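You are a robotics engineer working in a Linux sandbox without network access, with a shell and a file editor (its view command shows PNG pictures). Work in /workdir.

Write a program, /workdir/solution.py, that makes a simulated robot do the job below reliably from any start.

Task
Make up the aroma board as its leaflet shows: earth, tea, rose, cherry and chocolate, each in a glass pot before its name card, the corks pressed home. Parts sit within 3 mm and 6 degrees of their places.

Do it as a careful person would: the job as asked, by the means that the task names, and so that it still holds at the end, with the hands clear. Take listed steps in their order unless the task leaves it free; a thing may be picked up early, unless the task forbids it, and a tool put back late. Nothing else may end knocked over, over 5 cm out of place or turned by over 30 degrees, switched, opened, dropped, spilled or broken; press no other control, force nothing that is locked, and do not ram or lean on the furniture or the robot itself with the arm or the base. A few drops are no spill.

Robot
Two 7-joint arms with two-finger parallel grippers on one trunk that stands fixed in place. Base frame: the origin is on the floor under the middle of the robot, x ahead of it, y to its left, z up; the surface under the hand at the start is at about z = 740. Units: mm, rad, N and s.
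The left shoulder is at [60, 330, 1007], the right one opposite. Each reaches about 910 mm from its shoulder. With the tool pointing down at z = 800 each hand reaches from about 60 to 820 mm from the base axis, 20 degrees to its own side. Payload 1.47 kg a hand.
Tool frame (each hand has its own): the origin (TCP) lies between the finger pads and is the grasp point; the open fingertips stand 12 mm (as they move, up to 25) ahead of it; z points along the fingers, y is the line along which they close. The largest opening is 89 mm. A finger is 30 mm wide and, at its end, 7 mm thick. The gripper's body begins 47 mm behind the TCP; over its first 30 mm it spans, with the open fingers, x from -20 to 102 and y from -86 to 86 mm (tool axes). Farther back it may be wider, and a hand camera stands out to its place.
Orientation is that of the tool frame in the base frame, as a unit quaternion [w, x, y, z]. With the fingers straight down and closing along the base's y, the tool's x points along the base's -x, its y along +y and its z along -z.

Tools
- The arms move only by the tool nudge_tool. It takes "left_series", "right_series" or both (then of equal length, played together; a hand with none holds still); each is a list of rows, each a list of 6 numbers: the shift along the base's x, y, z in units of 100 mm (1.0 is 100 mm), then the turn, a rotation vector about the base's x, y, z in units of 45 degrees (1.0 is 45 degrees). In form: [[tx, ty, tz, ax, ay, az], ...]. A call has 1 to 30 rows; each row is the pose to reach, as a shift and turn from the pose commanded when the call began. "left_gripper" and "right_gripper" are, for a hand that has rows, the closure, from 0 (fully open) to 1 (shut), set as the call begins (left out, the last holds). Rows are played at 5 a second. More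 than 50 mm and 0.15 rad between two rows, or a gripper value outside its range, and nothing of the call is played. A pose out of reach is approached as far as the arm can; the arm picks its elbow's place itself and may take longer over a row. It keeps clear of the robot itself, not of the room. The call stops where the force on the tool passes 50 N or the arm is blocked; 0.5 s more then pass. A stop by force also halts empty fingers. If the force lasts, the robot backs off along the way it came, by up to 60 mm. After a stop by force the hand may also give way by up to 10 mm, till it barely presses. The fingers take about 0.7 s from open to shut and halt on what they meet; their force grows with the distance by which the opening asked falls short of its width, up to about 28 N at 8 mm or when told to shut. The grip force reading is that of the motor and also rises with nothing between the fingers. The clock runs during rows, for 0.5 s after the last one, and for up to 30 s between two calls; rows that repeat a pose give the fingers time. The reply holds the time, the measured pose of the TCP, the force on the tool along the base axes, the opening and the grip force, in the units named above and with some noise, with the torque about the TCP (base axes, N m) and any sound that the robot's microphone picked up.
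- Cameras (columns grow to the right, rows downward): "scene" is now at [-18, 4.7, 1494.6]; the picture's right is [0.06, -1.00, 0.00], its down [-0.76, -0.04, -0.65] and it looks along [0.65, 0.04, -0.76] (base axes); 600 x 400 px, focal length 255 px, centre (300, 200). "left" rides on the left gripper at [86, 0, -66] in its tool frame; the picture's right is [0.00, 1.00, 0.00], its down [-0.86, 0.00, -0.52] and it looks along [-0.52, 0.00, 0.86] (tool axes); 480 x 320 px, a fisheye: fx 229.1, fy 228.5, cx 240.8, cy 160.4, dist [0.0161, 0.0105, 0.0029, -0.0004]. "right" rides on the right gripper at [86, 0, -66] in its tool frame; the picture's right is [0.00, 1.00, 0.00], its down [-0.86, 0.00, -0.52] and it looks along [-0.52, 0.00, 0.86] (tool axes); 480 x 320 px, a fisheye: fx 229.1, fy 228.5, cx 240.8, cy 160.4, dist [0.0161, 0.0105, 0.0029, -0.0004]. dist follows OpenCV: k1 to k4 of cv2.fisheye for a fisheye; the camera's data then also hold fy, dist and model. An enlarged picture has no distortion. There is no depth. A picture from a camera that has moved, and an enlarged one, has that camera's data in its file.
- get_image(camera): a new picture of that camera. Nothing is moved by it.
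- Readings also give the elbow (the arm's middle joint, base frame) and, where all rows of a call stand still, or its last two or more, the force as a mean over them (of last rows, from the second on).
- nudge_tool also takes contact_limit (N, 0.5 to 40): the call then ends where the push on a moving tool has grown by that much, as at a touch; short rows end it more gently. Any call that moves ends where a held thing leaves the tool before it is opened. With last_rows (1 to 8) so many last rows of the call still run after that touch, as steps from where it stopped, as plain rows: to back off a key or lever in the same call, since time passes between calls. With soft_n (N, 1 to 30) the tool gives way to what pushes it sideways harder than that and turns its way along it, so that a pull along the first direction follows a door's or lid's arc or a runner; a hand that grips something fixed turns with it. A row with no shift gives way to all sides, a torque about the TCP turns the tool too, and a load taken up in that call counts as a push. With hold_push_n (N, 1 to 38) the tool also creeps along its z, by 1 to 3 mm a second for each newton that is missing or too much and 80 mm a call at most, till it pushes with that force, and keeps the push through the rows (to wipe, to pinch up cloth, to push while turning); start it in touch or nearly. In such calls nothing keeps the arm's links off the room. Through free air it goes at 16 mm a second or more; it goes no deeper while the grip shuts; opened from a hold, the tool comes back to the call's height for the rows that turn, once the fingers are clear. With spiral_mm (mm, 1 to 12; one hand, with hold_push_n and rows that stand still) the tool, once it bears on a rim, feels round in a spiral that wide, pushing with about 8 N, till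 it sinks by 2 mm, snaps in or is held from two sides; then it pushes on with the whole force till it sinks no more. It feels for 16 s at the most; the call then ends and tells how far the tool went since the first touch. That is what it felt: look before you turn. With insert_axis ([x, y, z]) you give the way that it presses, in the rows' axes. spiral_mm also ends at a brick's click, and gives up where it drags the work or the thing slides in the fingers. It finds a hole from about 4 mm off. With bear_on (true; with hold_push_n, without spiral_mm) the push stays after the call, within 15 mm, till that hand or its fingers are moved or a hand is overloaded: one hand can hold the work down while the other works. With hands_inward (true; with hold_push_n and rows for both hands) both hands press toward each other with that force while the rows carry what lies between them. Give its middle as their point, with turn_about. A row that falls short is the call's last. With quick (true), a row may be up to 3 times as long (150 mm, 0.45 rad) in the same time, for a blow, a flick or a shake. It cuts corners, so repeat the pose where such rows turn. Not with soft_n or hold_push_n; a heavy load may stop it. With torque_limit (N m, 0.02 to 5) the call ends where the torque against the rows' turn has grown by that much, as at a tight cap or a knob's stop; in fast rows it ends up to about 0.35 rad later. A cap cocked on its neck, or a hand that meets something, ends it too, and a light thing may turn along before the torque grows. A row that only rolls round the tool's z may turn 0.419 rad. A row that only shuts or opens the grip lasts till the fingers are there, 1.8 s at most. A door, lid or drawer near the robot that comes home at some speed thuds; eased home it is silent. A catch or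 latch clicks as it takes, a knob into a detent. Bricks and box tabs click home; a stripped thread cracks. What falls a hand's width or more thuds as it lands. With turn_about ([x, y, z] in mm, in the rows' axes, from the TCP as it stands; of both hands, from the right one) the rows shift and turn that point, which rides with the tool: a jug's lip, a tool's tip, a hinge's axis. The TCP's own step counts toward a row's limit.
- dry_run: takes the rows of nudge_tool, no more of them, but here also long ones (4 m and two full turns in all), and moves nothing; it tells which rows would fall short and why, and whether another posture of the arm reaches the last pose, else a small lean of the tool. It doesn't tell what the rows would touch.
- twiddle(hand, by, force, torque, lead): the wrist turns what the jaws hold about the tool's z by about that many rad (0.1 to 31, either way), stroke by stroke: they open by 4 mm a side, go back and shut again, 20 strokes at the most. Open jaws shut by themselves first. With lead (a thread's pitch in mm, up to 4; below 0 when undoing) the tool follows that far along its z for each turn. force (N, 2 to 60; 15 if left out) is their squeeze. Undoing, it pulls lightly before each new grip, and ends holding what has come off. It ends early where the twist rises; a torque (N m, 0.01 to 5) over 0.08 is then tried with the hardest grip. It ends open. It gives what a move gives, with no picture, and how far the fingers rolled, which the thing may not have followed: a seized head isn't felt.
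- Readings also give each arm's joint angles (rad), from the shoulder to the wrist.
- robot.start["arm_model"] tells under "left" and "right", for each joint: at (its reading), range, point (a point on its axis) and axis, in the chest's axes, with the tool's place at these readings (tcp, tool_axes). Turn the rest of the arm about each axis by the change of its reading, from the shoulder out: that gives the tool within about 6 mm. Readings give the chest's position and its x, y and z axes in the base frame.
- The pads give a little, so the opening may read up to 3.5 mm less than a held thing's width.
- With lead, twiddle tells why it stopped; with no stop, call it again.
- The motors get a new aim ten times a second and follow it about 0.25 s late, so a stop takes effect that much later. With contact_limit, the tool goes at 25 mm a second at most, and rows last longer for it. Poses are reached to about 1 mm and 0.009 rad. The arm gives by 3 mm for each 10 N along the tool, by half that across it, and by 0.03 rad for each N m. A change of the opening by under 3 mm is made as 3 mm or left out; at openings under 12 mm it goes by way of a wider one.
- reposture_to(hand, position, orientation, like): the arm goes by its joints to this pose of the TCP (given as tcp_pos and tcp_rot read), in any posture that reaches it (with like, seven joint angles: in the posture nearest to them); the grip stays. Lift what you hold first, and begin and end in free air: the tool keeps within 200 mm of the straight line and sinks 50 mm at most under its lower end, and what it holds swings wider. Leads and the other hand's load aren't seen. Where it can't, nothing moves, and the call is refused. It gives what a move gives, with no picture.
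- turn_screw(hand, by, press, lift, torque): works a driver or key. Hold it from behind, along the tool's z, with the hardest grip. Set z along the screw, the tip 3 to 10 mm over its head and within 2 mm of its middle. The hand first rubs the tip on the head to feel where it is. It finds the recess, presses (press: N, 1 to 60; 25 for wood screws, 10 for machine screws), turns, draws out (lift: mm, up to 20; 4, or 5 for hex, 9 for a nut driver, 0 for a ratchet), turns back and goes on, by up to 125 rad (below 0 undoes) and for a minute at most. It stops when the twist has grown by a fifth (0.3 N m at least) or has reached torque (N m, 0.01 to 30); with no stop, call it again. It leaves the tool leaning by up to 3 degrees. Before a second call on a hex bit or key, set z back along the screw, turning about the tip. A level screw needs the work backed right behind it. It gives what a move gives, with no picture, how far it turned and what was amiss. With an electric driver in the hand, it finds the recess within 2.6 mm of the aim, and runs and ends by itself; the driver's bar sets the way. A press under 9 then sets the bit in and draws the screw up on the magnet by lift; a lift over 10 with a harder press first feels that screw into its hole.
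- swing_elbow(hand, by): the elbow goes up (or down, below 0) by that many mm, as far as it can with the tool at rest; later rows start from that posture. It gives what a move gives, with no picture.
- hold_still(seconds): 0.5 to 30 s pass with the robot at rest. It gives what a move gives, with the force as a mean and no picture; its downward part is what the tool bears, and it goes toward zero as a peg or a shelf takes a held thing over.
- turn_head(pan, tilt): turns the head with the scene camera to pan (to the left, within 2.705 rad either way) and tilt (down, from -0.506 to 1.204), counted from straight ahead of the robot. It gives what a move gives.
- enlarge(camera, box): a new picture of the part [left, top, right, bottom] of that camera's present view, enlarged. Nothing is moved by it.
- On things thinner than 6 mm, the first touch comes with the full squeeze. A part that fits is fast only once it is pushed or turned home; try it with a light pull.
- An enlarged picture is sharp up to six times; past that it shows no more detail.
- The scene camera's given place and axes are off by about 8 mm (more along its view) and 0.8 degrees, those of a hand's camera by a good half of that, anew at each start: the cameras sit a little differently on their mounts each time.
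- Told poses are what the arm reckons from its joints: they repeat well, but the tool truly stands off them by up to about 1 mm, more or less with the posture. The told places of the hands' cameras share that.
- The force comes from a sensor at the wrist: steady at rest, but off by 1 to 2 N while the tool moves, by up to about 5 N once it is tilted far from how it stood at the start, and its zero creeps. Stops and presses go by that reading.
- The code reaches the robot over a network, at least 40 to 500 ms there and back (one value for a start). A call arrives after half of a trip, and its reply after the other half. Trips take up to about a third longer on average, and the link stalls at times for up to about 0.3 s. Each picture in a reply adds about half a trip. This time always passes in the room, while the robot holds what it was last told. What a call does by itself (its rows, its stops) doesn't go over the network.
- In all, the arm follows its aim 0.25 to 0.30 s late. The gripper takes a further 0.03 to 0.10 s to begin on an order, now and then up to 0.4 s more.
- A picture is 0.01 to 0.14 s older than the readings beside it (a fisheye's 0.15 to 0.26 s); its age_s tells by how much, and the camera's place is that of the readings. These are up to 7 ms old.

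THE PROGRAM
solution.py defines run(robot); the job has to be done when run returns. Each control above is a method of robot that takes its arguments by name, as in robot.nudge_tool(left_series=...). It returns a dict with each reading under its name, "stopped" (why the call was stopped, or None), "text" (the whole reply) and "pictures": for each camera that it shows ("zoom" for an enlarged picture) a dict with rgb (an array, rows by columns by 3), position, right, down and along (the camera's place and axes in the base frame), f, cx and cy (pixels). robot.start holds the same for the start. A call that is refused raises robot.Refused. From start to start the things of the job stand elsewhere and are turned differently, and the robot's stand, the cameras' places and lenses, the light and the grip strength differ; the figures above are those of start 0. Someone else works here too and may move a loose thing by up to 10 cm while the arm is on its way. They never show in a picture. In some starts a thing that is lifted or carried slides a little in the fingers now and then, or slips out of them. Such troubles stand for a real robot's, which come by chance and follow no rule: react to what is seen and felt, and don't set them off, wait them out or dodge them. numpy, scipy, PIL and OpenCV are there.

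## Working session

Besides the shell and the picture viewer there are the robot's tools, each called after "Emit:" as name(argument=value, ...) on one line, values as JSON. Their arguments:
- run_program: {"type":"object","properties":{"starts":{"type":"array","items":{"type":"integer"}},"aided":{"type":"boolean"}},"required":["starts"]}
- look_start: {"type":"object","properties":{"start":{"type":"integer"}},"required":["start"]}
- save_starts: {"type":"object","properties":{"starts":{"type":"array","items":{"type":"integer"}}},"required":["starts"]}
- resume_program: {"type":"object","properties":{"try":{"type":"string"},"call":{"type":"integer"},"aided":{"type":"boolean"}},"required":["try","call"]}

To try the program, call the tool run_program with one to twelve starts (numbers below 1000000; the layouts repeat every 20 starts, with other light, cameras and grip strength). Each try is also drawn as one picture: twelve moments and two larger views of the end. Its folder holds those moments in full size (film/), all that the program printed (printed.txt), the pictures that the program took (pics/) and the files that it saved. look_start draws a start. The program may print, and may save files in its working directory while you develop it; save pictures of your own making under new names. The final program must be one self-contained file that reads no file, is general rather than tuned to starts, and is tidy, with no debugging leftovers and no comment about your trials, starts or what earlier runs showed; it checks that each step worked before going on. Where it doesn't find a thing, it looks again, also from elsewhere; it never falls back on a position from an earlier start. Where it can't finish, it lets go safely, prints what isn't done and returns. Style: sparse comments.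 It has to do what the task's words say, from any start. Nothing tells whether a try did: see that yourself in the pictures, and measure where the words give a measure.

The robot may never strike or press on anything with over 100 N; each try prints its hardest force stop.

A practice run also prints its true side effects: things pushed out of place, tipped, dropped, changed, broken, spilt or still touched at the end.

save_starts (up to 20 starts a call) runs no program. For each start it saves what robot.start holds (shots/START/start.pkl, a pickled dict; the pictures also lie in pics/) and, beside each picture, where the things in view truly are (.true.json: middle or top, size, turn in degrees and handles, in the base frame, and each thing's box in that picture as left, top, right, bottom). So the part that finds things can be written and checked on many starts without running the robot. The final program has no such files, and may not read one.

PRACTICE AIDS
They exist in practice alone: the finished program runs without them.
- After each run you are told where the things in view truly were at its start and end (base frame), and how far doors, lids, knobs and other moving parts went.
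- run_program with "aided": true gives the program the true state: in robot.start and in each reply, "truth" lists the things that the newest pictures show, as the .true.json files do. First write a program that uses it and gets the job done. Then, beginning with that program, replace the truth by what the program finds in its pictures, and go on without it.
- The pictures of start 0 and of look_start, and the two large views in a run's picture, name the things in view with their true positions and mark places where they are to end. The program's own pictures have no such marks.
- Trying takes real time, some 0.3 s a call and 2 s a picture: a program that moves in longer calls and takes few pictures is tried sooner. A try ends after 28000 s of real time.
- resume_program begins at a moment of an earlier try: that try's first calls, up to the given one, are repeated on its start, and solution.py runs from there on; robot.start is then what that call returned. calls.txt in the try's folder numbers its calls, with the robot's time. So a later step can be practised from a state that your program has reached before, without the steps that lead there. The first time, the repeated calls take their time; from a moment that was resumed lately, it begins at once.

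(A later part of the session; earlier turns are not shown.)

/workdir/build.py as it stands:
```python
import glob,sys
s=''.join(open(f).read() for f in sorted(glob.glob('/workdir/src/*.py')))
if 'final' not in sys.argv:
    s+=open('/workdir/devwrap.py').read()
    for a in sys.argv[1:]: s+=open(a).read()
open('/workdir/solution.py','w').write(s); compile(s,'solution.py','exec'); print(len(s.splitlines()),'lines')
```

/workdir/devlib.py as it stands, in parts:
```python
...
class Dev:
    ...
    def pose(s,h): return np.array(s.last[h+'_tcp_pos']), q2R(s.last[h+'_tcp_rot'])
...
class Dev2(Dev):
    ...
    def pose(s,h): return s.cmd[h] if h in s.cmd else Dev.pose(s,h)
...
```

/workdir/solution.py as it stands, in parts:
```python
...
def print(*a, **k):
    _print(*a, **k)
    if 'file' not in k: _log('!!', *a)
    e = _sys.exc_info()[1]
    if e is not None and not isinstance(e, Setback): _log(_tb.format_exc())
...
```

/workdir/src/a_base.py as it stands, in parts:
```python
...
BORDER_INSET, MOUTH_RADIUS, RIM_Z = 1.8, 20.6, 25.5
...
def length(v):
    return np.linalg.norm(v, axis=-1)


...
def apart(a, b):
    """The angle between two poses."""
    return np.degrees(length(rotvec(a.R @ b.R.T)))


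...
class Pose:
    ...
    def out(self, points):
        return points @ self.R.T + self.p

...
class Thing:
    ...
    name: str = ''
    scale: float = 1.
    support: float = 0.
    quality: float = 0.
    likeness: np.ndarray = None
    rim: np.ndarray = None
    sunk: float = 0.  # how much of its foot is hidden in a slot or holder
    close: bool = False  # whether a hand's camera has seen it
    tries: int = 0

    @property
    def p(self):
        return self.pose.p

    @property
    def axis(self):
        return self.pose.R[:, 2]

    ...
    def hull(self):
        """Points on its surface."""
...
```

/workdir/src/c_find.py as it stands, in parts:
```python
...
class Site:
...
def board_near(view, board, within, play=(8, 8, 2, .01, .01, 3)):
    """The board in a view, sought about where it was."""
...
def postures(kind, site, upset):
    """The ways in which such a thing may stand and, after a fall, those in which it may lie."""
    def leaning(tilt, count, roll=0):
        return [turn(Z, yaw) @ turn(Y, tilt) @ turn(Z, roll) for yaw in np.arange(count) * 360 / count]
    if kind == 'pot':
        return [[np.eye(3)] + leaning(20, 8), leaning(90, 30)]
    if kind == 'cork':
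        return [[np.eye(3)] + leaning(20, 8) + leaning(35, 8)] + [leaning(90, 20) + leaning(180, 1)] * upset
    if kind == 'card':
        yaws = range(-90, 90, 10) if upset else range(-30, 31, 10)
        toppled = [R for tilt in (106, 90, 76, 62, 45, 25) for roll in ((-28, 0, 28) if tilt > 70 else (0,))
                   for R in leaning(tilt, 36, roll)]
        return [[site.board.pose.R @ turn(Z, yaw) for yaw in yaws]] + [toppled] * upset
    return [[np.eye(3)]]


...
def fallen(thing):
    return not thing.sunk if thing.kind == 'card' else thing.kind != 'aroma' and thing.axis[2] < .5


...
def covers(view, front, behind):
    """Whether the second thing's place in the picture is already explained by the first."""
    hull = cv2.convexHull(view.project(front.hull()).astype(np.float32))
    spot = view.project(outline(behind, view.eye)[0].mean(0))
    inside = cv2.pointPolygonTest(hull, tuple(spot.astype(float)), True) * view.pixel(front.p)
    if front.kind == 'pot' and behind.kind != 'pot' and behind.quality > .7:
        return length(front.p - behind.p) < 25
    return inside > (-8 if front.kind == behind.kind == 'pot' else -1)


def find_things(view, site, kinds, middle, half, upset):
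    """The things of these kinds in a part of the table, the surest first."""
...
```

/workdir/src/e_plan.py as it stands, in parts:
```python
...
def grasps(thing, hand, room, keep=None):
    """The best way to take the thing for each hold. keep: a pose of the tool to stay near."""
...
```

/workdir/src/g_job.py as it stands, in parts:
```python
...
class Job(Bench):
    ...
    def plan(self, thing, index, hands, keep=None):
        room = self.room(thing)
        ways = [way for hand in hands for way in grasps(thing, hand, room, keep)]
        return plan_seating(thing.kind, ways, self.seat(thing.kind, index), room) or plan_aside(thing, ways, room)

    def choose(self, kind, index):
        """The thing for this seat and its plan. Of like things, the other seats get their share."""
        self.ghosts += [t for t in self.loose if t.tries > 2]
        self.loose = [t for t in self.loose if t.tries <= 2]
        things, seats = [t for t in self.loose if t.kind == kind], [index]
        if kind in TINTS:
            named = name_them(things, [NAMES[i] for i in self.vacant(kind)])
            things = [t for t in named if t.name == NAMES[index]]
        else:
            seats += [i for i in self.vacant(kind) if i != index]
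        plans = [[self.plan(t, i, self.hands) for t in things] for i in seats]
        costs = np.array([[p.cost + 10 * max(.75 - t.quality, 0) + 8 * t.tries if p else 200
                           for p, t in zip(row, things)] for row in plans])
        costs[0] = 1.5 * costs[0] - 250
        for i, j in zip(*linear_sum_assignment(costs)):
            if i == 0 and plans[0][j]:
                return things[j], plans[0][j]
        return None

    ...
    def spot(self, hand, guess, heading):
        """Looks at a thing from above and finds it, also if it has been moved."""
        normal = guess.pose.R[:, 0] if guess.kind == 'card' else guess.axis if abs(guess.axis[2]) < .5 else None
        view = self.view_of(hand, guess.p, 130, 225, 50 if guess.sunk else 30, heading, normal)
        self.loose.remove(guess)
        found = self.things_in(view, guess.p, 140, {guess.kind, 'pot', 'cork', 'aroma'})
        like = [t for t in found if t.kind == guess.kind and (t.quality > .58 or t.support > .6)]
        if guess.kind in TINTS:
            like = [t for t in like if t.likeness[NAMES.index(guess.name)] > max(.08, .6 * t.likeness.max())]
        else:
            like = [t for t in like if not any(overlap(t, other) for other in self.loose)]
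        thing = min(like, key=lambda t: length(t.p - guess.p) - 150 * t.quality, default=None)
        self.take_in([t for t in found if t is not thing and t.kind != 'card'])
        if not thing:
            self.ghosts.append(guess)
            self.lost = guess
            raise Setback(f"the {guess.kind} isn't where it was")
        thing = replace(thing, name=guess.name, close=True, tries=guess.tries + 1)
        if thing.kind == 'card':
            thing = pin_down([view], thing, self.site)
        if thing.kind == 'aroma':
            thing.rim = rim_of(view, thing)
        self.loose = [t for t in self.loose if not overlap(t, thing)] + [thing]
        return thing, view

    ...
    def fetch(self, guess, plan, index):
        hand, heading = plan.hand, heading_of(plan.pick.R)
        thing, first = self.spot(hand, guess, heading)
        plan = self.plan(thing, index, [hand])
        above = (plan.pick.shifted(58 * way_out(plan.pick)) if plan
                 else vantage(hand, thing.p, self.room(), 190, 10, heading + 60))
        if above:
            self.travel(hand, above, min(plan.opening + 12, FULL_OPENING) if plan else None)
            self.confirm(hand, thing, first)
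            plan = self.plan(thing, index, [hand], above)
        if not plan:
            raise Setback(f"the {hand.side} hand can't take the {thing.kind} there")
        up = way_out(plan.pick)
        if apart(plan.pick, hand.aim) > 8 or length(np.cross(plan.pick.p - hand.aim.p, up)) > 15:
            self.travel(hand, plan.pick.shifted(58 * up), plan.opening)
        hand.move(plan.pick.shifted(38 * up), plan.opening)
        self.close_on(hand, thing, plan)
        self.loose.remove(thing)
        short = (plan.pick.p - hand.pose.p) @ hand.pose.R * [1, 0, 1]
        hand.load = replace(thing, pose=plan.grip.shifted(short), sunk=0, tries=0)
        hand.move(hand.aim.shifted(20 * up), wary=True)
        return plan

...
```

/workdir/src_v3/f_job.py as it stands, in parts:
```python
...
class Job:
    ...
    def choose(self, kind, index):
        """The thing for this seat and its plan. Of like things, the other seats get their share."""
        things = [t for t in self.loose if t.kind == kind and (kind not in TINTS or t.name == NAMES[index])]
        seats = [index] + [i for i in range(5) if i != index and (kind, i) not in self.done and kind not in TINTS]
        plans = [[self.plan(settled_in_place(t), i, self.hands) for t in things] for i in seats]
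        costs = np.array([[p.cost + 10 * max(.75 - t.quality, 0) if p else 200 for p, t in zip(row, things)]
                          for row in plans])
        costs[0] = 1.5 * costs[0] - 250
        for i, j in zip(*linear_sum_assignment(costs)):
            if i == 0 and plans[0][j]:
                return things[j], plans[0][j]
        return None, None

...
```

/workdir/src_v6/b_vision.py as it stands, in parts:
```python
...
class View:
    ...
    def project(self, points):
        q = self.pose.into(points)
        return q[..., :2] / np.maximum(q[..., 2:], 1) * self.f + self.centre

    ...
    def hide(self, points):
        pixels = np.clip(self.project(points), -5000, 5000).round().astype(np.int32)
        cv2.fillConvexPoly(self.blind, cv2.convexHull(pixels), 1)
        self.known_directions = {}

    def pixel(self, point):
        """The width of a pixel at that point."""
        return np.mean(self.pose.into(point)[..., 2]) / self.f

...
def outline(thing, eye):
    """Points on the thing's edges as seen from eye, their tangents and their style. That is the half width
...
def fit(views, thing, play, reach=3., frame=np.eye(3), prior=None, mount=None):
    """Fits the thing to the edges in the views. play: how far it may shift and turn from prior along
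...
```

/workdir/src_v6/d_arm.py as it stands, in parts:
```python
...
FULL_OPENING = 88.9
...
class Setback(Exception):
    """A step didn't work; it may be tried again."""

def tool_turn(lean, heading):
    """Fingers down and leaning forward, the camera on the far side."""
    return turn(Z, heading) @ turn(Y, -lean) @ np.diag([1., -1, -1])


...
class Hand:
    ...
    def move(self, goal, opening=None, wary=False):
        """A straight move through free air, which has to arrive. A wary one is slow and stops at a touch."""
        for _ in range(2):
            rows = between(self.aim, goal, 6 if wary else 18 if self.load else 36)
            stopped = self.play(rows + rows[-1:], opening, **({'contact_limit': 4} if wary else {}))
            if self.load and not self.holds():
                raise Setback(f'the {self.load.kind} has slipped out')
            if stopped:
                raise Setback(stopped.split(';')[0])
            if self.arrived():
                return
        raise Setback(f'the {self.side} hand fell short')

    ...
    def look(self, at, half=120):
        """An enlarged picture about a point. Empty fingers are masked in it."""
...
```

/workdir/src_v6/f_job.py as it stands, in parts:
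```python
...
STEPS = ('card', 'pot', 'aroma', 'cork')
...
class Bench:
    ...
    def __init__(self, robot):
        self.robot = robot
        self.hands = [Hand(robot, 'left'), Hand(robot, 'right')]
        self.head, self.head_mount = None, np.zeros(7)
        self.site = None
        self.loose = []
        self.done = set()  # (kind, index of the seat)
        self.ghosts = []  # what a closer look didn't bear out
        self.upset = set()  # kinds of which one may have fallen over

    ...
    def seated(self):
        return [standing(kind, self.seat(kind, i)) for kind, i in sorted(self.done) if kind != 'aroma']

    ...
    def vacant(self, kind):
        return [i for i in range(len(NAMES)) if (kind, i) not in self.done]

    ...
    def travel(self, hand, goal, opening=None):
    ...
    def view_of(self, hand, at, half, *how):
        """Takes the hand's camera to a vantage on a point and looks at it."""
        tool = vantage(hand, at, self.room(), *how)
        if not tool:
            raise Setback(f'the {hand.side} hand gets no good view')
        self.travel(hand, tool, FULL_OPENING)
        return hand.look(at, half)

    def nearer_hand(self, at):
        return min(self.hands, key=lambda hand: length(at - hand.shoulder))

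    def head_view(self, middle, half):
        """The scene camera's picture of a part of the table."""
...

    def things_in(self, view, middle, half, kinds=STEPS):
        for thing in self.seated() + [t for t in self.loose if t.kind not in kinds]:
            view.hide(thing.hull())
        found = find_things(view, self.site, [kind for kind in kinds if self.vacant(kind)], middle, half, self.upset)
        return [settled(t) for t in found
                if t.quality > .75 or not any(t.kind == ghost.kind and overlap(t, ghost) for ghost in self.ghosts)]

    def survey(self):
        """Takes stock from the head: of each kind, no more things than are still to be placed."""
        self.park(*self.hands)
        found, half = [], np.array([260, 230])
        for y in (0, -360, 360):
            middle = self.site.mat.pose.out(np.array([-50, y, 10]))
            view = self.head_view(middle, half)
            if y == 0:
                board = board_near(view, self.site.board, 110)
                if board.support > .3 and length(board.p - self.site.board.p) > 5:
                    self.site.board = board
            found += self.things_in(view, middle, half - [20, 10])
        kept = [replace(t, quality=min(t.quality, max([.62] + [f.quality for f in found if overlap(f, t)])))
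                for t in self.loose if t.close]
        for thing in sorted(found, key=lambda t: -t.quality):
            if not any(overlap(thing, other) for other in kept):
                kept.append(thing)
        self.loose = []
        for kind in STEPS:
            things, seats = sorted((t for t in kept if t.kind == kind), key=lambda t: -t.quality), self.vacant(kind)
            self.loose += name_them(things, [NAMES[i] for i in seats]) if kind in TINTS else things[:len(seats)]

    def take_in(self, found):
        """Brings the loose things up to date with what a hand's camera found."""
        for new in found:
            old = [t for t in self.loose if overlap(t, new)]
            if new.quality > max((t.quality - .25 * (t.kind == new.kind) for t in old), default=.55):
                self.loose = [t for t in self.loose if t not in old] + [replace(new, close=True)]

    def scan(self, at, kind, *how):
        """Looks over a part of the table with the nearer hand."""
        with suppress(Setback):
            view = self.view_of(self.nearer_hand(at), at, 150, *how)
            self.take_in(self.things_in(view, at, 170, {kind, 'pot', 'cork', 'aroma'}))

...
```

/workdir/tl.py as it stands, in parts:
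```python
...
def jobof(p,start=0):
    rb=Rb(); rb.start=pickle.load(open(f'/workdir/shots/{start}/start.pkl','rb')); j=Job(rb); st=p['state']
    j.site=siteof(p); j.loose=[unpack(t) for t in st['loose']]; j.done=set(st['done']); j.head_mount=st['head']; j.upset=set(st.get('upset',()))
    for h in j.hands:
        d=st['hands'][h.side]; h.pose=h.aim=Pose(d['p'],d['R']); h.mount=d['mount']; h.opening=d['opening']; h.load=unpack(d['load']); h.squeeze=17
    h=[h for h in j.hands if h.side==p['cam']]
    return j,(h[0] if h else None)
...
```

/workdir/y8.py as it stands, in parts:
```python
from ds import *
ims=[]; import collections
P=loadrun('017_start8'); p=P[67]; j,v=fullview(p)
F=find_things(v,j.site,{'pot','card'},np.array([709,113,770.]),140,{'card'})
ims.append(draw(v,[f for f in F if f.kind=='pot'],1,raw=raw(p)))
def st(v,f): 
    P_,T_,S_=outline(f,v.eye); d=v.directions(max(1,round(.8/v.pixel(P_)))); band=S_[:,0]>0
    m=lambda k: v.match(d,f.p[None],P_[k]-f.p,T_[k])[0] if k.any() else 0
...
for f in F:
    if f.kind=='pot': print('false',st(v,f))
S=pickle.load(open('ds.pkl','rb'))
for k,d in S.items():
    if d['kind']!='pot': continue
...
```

View /workdir/v/y8.png

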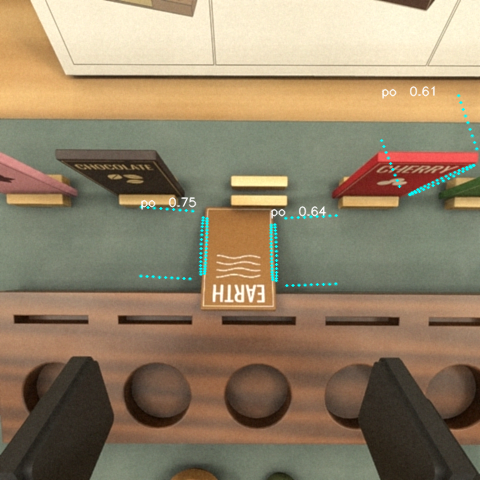

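```bash
cd /workdir; python - <<'E'
def sub(f,a,b):
    s=open(f).read(); assert s.count(a)==1,(f,a,s.count(a)); open(f,'w').write(s.replace(a,b))
f='src/c_find.py'
sub(f,"return [[np.eye(3)] + leaning(20, 8), leaning(90, 30)]","return [[np.eye(3)] + leaning(20, 8)] + [leaning(90, 30)] * upset")
sub(f,'''    spot = view.project(outline(behind, view.eye)[0].mean(0))
    inside = cv2.pointPolygonTest(hull, tuple(spot.astype(float)), True) * view.pixel(front.p)
''','''    spots = [outline(behind, view.eye)[0].mean(0)] + [behind.pose.out(RIM_Z * Z)] * (behind.kind == 'pot')
    inside = max(cv2.pointPolygonTest(hull, view.project(s).tolist(), True) for s in spots) * view.pixel(front.p)
''')
sub(f,"return inside > (-8 if front.kind == behind.kind == 'pot' else -1)","return inside > (-8 if behind.kind == 'pot' and (front.kind == 'pot' or fallen(behind)) else -1)")
f='src/f_job.py'
sub(f,"self.upset = set()  # kinds of which one may have fallen over","self.upset = {'pot'}  # kinds of which one may lie on its side")
sub(f,'''    def things_in(self, view, middle, half, kinds=STEPS):
        for thing in self.seated() + [t for t in self.loose if t.kind not in kinds]:
            view.hide(thing.hull())
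        found = find_things(view, self.site, [kind for kind in kinds if self.vacant(kind)], middle, half, self.upset)
''','''    def things_in(self, view, middle, half, sought=STEPS):
        """The loose things in a picture: those sought in any posture, and what may stand about them."""
        kinds = [kind for kind in STEPS if self.vacant(kind) and (kind in sought or kind != 'card')]
        for thing in self.seated() + [t for t in self.loose if t.kind not in kinds]:
            view.hide(thing.hull())
        found = find_things(view, self.site, kinds, middle, half, self.upset.intersection(sought))
''')
sub(f,"self.things_in(view, at, 170, {kind, 'pot', 'cork', 'aroma'})","self.things_in(view, at, 170, [kind])")
sub('src/g_job.py',"self.things_in(view, guess.p, 140, {guess.kind, 'pot', 'cork', 'aroma'})","self.things_in(view, guess.p, 140, [guess.kind])")
sub(f,'''                board = board_near(view, self.site.board, 110)
                if board.support > .3 and length(board.p - self.site.board.p) > 5:
                    self.site.board = board
''','''                self.follow_board(view)
''')
sub(f,'''    def survey(self):''','''    def follow_board(self, view):
        """Takes over another place for the board only if the picture clearly shows it there."""
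        here = fit([view], self.site.board, [2, 2, 1, .01, .01, .5], 3)
        there = board_near(view, self.site.board, 110)
        if there.support > max(here.support + .15, .5) and length(there.p - self.site.board.p) > 5:
            self.site.board = there

    def survey(self):''')
sub(f,'''        self.travel(hand, tool, FULL_OPENING)
        return hand.look(at, half)
''','''        try:
            self.travel(hand, tool, FULL_OPENING)
        except Shortfall:
            if length(hand.pose.p - tool.p) > 50 or apart(hand.pose, tool) > 20:
                raise
        return hand.look(at, half)
''')
f='src/d_arm.py'
sub(f,'''def tool_turn(''','''class Shortfall(Setback):
    """The arm didn't get to where it was sent."""


def tool_turn(''')
sub(f,"raise Setback(f'the {self.side} hand fell short')","raise Shortfall(f'the {self.side} hand fell short')")
sub('src/a_base.py',"    tries: int = 0\n","    tries: tuple = ()  # the hands that have gone for it in vain\n")
f='src/g_job.py'
sub(f,'''        ways = [way for hand in hands for way in grasps(thing, hand, room, keep)]
''','''        ways = [replace(way, cost=way.cost + 5 * thing.tries.count(hand) ** 2)
                for hand in hands for way in grasps(thing, hand, room, keep)]
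''')
sub(f,"if t.tries > 2]","if len(t.tries) > 3]")
sub(f,"if t.tries <= 2]","if len(t.tries) <= 3]")
sub(f,'''        costs = np.array([[p.cost + 10 * max(.75 - t.quality, 0) + 8 * t.tries if p else 200
                           for p, t in zip(row, things)] for row in plans])
''','''        costs = np.array([[p.cost + 10 * max(.75 - t.quality, 0) if p else 200 for p, t in zip(row, things)]
                          for row in plans])
''')
sub(f,"close=True, tries=guess.tries + 1)","close=True, tries=guess.tries)")
sub(f,'''        thing, first = self.spot(hand, guess, heading)
''','''        guess.tries += (hand,)
        thing, first = self.spot(hand, guess, heading)
''')
sub(f,"sunk=0, tries=0)","sunk=0, tries=())")
sub('src/f_job.py',"+ [replace(new, close=True)]","+ [replace(new, close=True, tries=tries)]")
sub('src/f_job.py','''                self.loose = [t for t in self.loose if t not in old]''','''                tries = max((t.tries for t in old), key=len, default=())
                self.loose = [t for t in self.loose if t not in old]''')
E
sed -i "s/j.upset=set(st.get('upset',()))/j.upset=set(st.get('upset',()))|{'pot'}/" tl.py
python y8.py | head -5; python w6.py | cut -c1-200; python build.py; awk 'length>120{print FILENAME": "FNR}' src/*.py
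```

```text
true  329 le [373. 302. 763.] q0.72 s0.94 f0.59 rim0.59/48 flank0.00 g0.15 gl1.00
true  332 le [374. 304. 762.] q0.78 s0.94 f0.60 rim0.61/40 flank0.57 g0.33 gl1.00
true  340 sc [371. 304. 763.] q0.77 s0.93 f0.69 rim0.70/34 flank0.67 g0.12 gl1.00
true  948 le [373. 304. 762.] q0.66 s0.95 f0.59 rim0.57/48 flank0.65 g0.25 gl0.75
true  961 le [373. 303. 764.] q0.79 s0.84 f0.58 rim0.64/33 flank0.46 g0.73 gl0.74
0 12 card 0.85 0.82 0.80 0.77 0.69 | pot 1.02 1.00 0.90 0.83 0.68 | aroma 0.95 0.82 0.77 0.76 0.75 | cork 0.97 0.96 0.95 0.95 0.82
1 13 card 0.79 0.75 0.71 0.64 0.64 | pot 1.00 0.99 0.78/18 0.71 0.62 | aroma 0.90 0.87 0.83 0.76 0.70 | cork 0.99 0.97 0.93 0.87 0.87
2 12 card 0.72 0.70 0.68 0.68 0.61 | pot 1.04 1.00 0.94 0.92 0.60/19 | aroma 0.89 0.83 0.73 0.71 0.46 | cork 1.01 0.97 0.90 0.85 0.80
3 12 card 0.88 0.82 0.79 0.77 0.73 | pot 0.98 0.97 0.93 0.91 0.81 | aroma 0.86 0.85 0.82 0.79 0.57 | cork 0.98 0.98 0.93/33 0.88 0.85/18
4 12 card 0.79 0.73 0.72 0.66 0.57 | pot 0.97 0.95 0.81 0.71 0.61/24 | aroma 0.87 0.78 0.77 0.73 0.63 | cork 1.03/35 1.03 1.01 0.99 0.79/20
5 12 card 0.79 0.76 0.70 0.65 0.57 | pot 0.94 0.92 0.84 0.76 0.74 | aroma 0.91 0.84 0.79 0.78 0.75 | cork 1.00 0.98 0.96/34 0.90 0.69/30
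6 12 card 0.83 0.79 0.76 0.75 0.66 | pot 1.04 0.97 0.95 0.79 0.77/18 | aroma 0.93 0.84 0.80 0.76 0.70 | cork 0.99 0.98 0.94 0.93 0.87
7 12 card 0.84 0.82 0.80 0.77 0.66 | pot 1.05 0.96 0.77 0.74 0.71/20 | aroma 0.88 0.86 0.82 0.81 0.80 | cork 0.99 0.93 0.88 0.80 0.69/33
8 12 card 0.82 0.75 0.67 0.66 0.66 | pot 1.06 0.93 0.81/13 0.70 0.60/17 | aroma 0.91 0.87 0.82 0.72 0.49 | cork 1.03 1.00 0.94 0.82 0.78
9 11 card 0.77 0.70 0.69 0.68 0.67 | pot 1.00 0.89 0.85 0.73 0.62 | aroma 0.88 0.75 0.74 0.59 0.57 | cork 0.96 0.94 0.89 0.85 0.82
10 12 card 0.79 0.79 0.77 0.69 0.65 | pot 1.03 0.82 0.75 0.74 0.63/20 | aroma 0.91 0.87 0.84 0.77 0.53 | cork 0.98 0.96/24 0.91 0.89 0.86
11 11 card 0.85 0.81 0.79 0.72 0.71 | pot 1.05/19 1.01 0.93 0.85 0.81 | aroma 0.86 0.85 0.79 0.71 0.70 | cork 1.02 1.00 0.92 0.91 0.78/23
1942 lines
```

```bash
cd /workdir; rm -rf src_v7; cp -r src src_v7; python build.py final; python - <<'E'
import ast,re,collections
s=open('/workdir/solution.py').read(); t=ast.parse(s)
names=set()
for n in ast.walk(t):
    if isinstance(n,(ast.FunctionDef,ast.ClassDef)): names.add(n.name)
    if isinstance(n,(ast.Import,ast.ImportFrom)): names|={a.asname or a.name for a in n.names}
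for n in t.body:
    if isinstance(n,ast.Assign): names|={x.id for tg in n.targets for x in ast.walk(tg) if isinstance(x,ast.Name)}
print('unused:',[n for n in names if len(re.findall(r'\b'+n+r'\b',s))<2])
# unused locals
for f in ast.walk(t):
    if isinstance(f,ast.FunctionDef):
        st={x.id for x in ast.walk(f) if isinstance(x,ast.Name) and isinstance(x.ctx,ast.Store)}|{a.arg for a in f.args.args}
        ld={x.id for x in ast.walk(f) if isinstance(x,ast.Name) and isinstance(x.ctx,ast.Load)}
        if st-ld-{'_','self'}: print(f.name,st-ld-{'_','self'})
import builtins
glob_=names|set(dir(builtins))
for f in t.body:
    if isinstance(f,(ast.FunctionDef,ast.ClassDef)):
        st={x.id for x in ast.walk(f) if isinstance(x,ast.Name) and isinstance(x.ctx,ast.Store)}|{a.arg for a in ast.walk(f) if isinstance(a,ast.arg)}|{h.name for h in ast.walk(f) if isinstance(h,ast.ExceptHandler)}
        ld={x.id for x in ast.walk(f) if isinstance(x,ast.Name) and isinstance(x.ctx,ast.Load)}
        if ld-st-glob_: print('UNDEFINED',f.name,ld-st-glob_)
E
grep -n "open(\|pickle\|truth" solution.py; grep -n "#" solution.py | grep -v "# -----" | cut -c1-150
```

```text
1857 lines
unused: ['run', '__matmul__']
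mat_lines {'eye'}
board_lines {'eye'}
13:NAMES = ('earth', 'tea', 'rose', 'cherry', 'chocolate')  # left to right, as on the leaflet
16:# The kit. The board's frame lies on its top, in the middle of the middle recess.
111:    sunk: float = 0.  # how much of its foot is hidden in a slot or holder
112:    close: bool = False  # whether a hand's camera has seen it
113:    tries: tuple = ()  # the hands that have gone for it in vain
424:# Colours as log red/green, log blue/green and log brightness, all relative to the mat.
434:# Places on a card's face: its name, its emblem and its blank foot.
959:GRAZE = 5.  # by this much the ground may stop the fingertips short beside a fallen card
1018:    grip: Pose  # the thing in the tool's frame
1245:        self.done = set()  # (kind, index of the seat)
1246:        self.ghosts = []  # what a closer look didn't bear out
1247:        self.upset = {'pot'}  # kinds of which one may lie on its side
```

```bash
cd /workdir && wc -l solution.py && python -c "import ast;ast.parse(open('solution.py').read())" && ls runs | tail -5
```

```text
1857 solution.py
016_start13
016_start7
016_start9
017_start1
017_start8
```

Emit:
run_program(starts=[20,21,22,23], aided=false)

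```text
start 20: the program ran to its end; ended at 956 s after 640 calls; force stops 0; side effects: none; picture: runs/018_start20/film.png
truly, at the start (base frame, mm): small glass pot middle [493.0, 110.0, 776.0], turned -105.0 degrees; earth clod middle [510.0, 14.0, 761.0], turned -58.0 degrees; earth name card middle [756.0, 50.0, 790.0], turned -90.0 degrees; small glass pot middle [596.0, 336.0, 776.0], turned 120.0 degrees; pressed tea ball middle [494.0, 326.0, 760.0], turned 100.0 degrees; tea name card middle [756.0, -110.0, 790.0], turned -90.0 degrees; small glass pot middle [679.0, 406.0, 776.0], turned -26.0 degrees; dried rose bud middle [517.0, -129.0, 763.0], turned 127.0 degrees; rose name card middle [756.0, 210.0, 790.0], turned -90.0 degrees; small glass pot middle [796.0, 312.0, 776.0], turned 30.0 degrees; cherry middle [416.0, 235.0, 751.0], turned -69.0 degrees; cherry name card middle [756.0, -30.0, 790.0], turned -90.0 degrees; small glass pot middle [509.0, 407.0, 776.0], turned -73.0 degrees; chocolate praline middle [464.0, -32.0, 749.0], turned -158.0 degrees; chocolate name card middle [756.0, 130.0, 790.0], turned -90.0 degrees; wide cork stopper middle [542.0, -364.0, 752.0], turned 158.0 degrees
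truly, at the end (base frame, mm): small glass pot middle [611.0, -93.0, 788.0], turned -135.0 degrees; earth clod middle [612.0, 193.0, 778.0], turned -31.0 degrees; earth name card middle [666.0, 194.0, 802.0], turned -90.0 degrees; small glass pot middle [611.0, 194.0, 788.0], turned 120.0 degrees; pressed tea ball middle [610.0, 122.0, 777.0], turned 86.0 degrees; tea name card middle [665.0, 123.0, 802.0], turned -90.0 degrees; small glass pot middle [611.0, 122.0, 788.0], turned -26.0 degrees; dried rose bud middle [612.0, 49.0, 780.0], turned 137.0 degrees; rose name card middle [664.0, 50.0, 802.0], turned -90.0 degrees; small glass pot middle [611.0, 51.0, 788.0], turned 16.0 degrees; cherry middle [611.0, -25.0, 777.0], turned -126.0 degrees; cherry name card middle [665.0, -21.0, 802.0], turned -90.0 degrees; small glass pot middle [611.0, -21.0, 788.0], turned -88.0 degrees; chocolate praline middle [616.0, -99.0, 776.0], turned -174.0 degrees; chocolate name card middle [666.0, -93.0, 802.0], turned -90.0 degrees; wide cork stopper middle [611.0, -93.0, 816.0], turned 114.0 degrees
The aroma board is made up.

start 21: the program ran to its end; ended at 1063 s after 720 calls; force stops 0; side effects: none; picture: runs/018_start21/film.png
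truly, at the start (base frame, mm): small glass pot middle [547.0, 238.0, 776.0], turned -78.0 degrees; earth clod middle [443.0, -188.0, 752.0], turned -111.0 degrees; earth name card middle [756.0, 0.0, 790.0], turned -90.0 degrees; small glass pot middle [535.0, 406.0, 771.0], turned 168.0 degrees; pressed tea ball middle [445.0, 25.0, 750.0], turned 97.0 degrees; tea name card middle [756.0, -160.0, 790.0], turned -90.0 degrees; small glass pot middle [770.0, 280.0, 776.0], turned 55.0 degrees; dried rose bud middle [455.0, 71.0, 753.0], turned -168.0 degrees; rose name card middle [756.0, 160.0, 790.0], turned -90.0 degrees; small glass pot middle [520.0, 308.0, 776.0], turned -98.0 degrees; cherry middle [484.0, -224.0, 761.0], turned -155.0 degrees; cherry name card middle [756.0, -80.0, 790.0], turned -90.0 degrees; small glass pot middle [751.0, 359.0, 776.0], turned -170.0 degrees; chocolate praline middle [456.0, 256.0, 749.0], turned 83.0 degrees; chocolate name card middle [756.0, 80.0, 790.0], turned -90.0 degrees; wide cork stopper middle [544.0, -286.0, 762.0], turned 22.0 degrees
truly, at the end (base frame, mm): small glass pot middle [610.0, 145.0, 788.0], turned -93.0 degrees; earth clod middle [611.0, 144.0, 779.0], turned -84.0 degrees; earth name card middle [665.0, 144.0, 802.0], turned -90.0 degrees; small glass pot middle [611.0, -144.0, 788.0], turned 137.0 degrees; pressed tea ball middle [614.0, 78.0, 777.0], turned 162.0 degrees; tea name card middle [666.0, 72.0, 802.0], turned -90.0 degrees; small glass pot middle [611.0, -72.0, 788.0], turned 71.0 degrees; dried rose bud middle [613.0, 0.0, 780.0], turned 171.0 degrees; rose name card middle [664.0, 1.0, 802.0], turned -90.0 degrees; small glass pot middle [611.0, 1.0, 788.0], turned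 -113.0 degrees; cherry middle [608.0, -68.0, 778.0], turned -131.0 degrees; cherry name card middle [665.0, -72.0, 802.0], turned -90.0 degrees; small glass pot middle [610.0, 73.0, 788.0], turned 175.0 degrees; chocolate praline middle [606.0, -148.0, 776.0], turned 113.0 degrees; chocolate name card middle [666.0, -144.0, 802.0], turned -90.0 degrees; wide cork stopper middle [611.0, -72.0, 816.0], turned 37.0 degrees
earth pot: the pot isn't where it was
rose pot: the pot has moved
The aroma board is made up.

start 22: the program ran to its end; ended at 1016 s after 685 calls; force stops 0; side effects: none; picture: runs/018_start22/film.png
truly, at the start (base frame, mm): small glass pot middle [519.0, 191.0, 776.0], turned -144.0 degrees; earth clod middle [484.0, -7.0, 761.0], turned -129.0 degrees; earth name card middle [756.0, 0.0, 790.0], turned -90.0 degrees; small glass pot middle [491.0, 336.0, 776.0], turned 62.0 degrees; pressed tea ball middle [452.0, 202.0, 750.0], turned 140.0 degrees; tea name card middle [756.0, -160.0, 790.0], turned -90.0 degrees; small glass pot middle [665.0, 262.0, 776.0], turned -116.0 degrees; dried rose bud middle [542.0, -162.0, 763.0], turned 127.0 degrees; rose name card middle [756.0, 160.0, 790.0], turned -90.0 degrees; small glass pot middle [748.0, 404.0, 771.0], turned 121.0 degrees; cherry middle [512.0, -106.0, 761.0], turned 40.0 degrees; cherry name card middle [756.0, -80.0, 790.0], turned -90.0 degrees; small glass pot middle [612.0, 340.0, 776.0], turned -65.0 degrees; chocolate praline middle [466.0, -209.0, 749.0], turned -75.0 degrees; chocolate name card middle [756.0, 80.0, 790.0], turned -90.0 degrees; wide cork stopper middle [436.0, -130.0, 752.0], turned 144.0 degrees
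truly, at the end (base frame, mm): small glass pot middle [611.0, -71.0, 788.0], turned -174.0 degrees; earth clod middle [612.0, 143.0, 778.0], turned -148.0 degrees; earth name card middle [665.0, 144.0, 802.0], turned -90.0 degrees; small glass pot middle [611.0, 72.0, 788.0], turned 47.0 degrees; pressed tea ball middle [609.0, 72.0, 777.0], turned 139.0 degrees; tea name card middle [665.0, 72.0, 802.0], turned -90.0 degrees; small glass pot middle [611.0, 0.0, 788.0], turned -130.0 degrees; dried rose bud middle [613.0, -1.0, 780.0], turned 115.0 degrees; rose name card middle [666.0, 0.0, 802.0], turned -90.0 degrees; small glass pot middle [611.0, -144.0, 788.0], turned 92.0 degrees; cherry middle [610.0, -67.0, 779.0], turned 38.0 degrees; cherry name card middle [664.0, -73.0, 802.0], turned -90.0 degrees; small glass pot middle [611.0, 143.0, 788.0], turned -79.0 degrees; chocolate praline middle [606.0, -139.0, 779.0], turned -110.0 degrees; chocolate name card middle [666.0, -144.0, 802.0], turned -90.0 degrees; wide cork stopper middle [611.0, 143.0, 816.0], turned 174.0 degrees
tea pot: the pot has moved
chocolate pot: the pot isn't where it was
The aroma board is made up.

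start 23: the program ran to its end; ended at 1034 s after 663 calls; force stops 0; side effects: none; picture: runs/018_start23/film.png
truly, at the start (base frame, mm): small glass pot middle [463.0, 122.0, 772.0], turned -102.0 degrees; earth clod middle [547.0, -269.0, 761.0], turned 8.0 degrees; earth name card middle [756.0, 0.0, 790.0], turned -90.0 degrees; small glass pot middle [584.0, 335.0, 776.0], turned -90.0 degrees; pressed tea ball middle [520.0, 212.0, 760.0], turned -124.0 degrees; tea name card middle [756.0, -160.0, 790.0], turned -90.0 degrees; small glass pot middle [510.0, 359.0, 776.0], turned -131.0 degrees; dried rose bud middle [502.0, -314.0, 763.0], turned 117.0 degrees; rose name card middle [756.0, 160.0, 790.0], turned -90.0 degrees; small glass pot middle [658.0, 311.0, 776.0], turned 0.0 degrees; cherry middle [575.0, 259.0, 761.0], turned 88.0 degrees; cherry name card middle [756.0, -80.0, 790.0], turned -90.0 degrees; small glass pot middle [743.0, 310.0, 776.0], turned -35.0 degrees; chocolate praline middle [521.0, 286.0, 759.0], turned 30.0 degrees; chocolate name card middle [756.0, 80.0, 790.0], turned -90.0 degrees; wide cork stopper middle [463.0, -179.0, 757.0], turned -171.0 degrees
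truly, at the end (base frame, mm): small glass pot middle [611.0, -144.0, 788.0], turned -117.0 degrees; earth clod middle [609.0, 145.0, 778.0], turned 34.0 degrees; earth name card middle [666.0, 143.0, 802.0], turned -90.0 degrees; small glass pot middle [611.0, 72.0, 788.0], turned -105.0 degrees; pressed tea ball middle [611.0, 72.0, 777.0], turned -119.0 degrees; tea name card middle [666.0, 72.0, 802.0], turned -90.0 degrees; small glass pot middle [611.0, -72.0, 788.0], turned -146.0 degrees; dried rose bud middle [613.0, 1.0, 780.0], turned 123.0 degrees; rose name card middle [666.0, 0.0, 802.0], turned -90.0 degrees; small glass pot middle [611.0, 143.0, 788.0], turned -15.0 degrees; cherry middle [610.0, -80.0, 778.0], turned -65.0 degrees; cherry name card middle [666.0, -72.0, 802.0], turned -90.0 degrees; small glass pot middle [611.0, 0.0, 788.0], turned -49.0 degrees; chocolate praline middle [606.0, -149.0, 776.0], turned -21.0 degrees; chocolate name card middle [666.0, -144.0, 802.0], turned -90.0 degrees; wide cork stopper middle [611.0, 143.0, 816.0], turned -169.0 degrees
The aroma board is made up.
```

View /workdir/runs/018_start20/film.png

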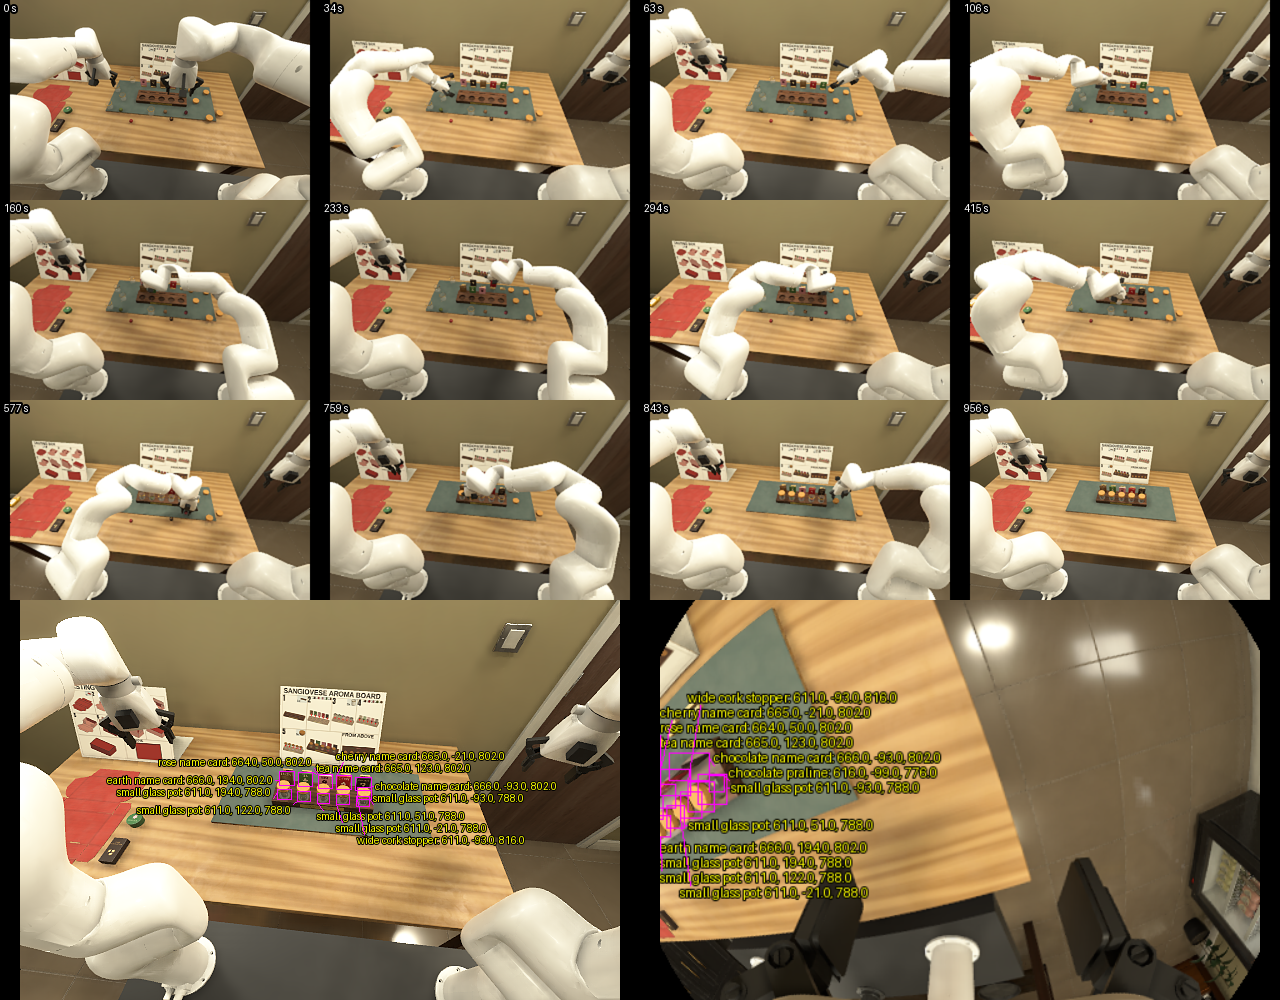

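View /workdir/runs/018_start21/film.png

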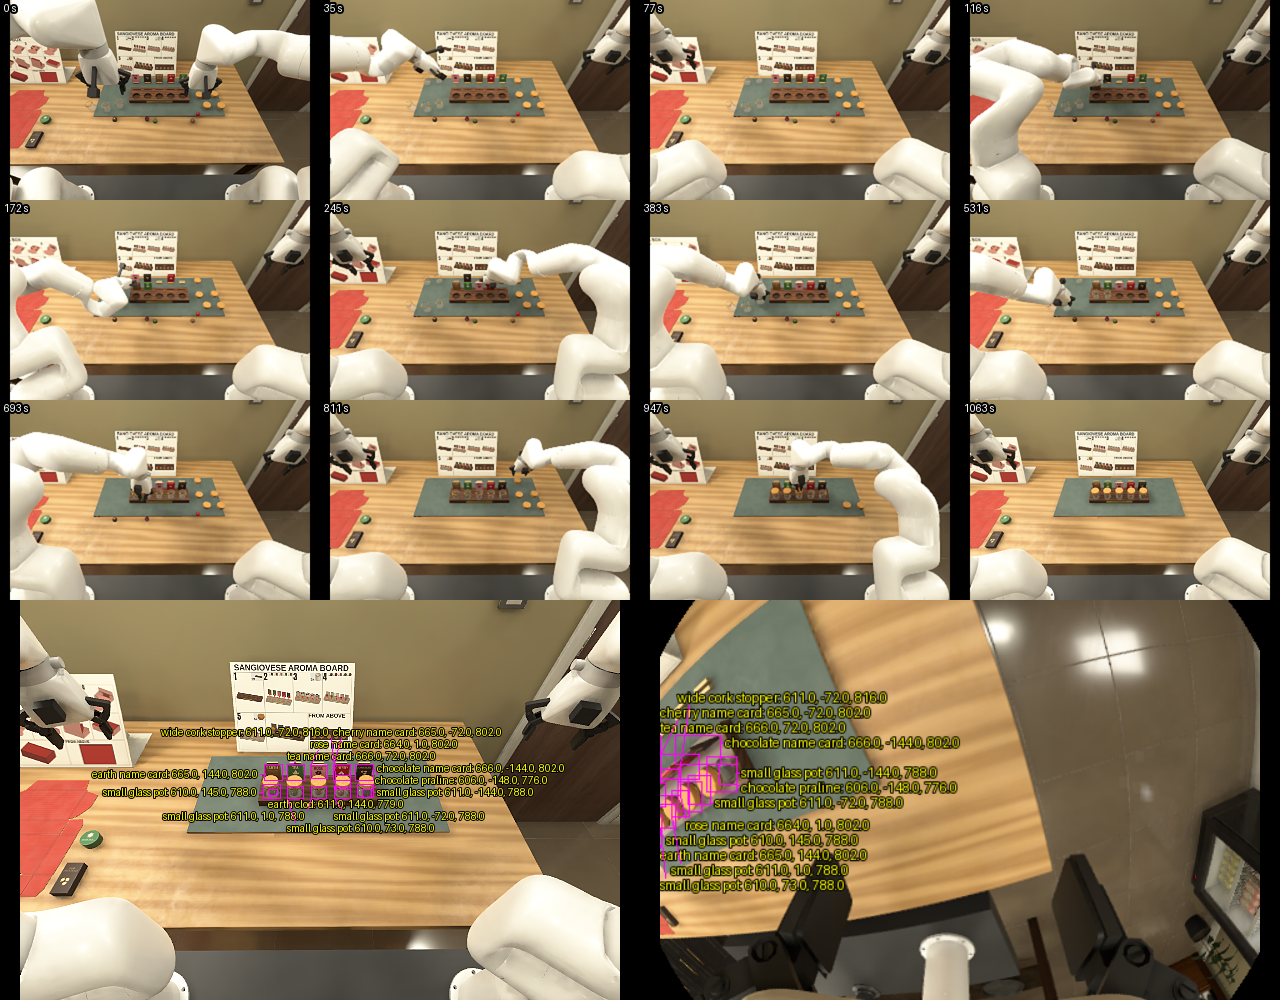

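```bash
cd /workdir && ls runs/018_start20 runs/018_start20/film | head -40; ls runs/018_start20/pics | tail -8
```

```text
runs/018_start20:
calls.txt
film
film.png
pics
printed.txt
solution.py

runs/018_start20/film:
00_0s.png
01_34s.png
02_63s.png
03_106s.png
04_160s.png
05_233s.png
06_294s.png
07_415s.png
08_577s.png
09_759s.png
10_843s.png
11_956s.png
679_zoom.json
679_zoom.png
682_zoom.json
682_zoom.png
687_zoom.json
687_zoom.png
690_zoom.json
690_zoom.png
```

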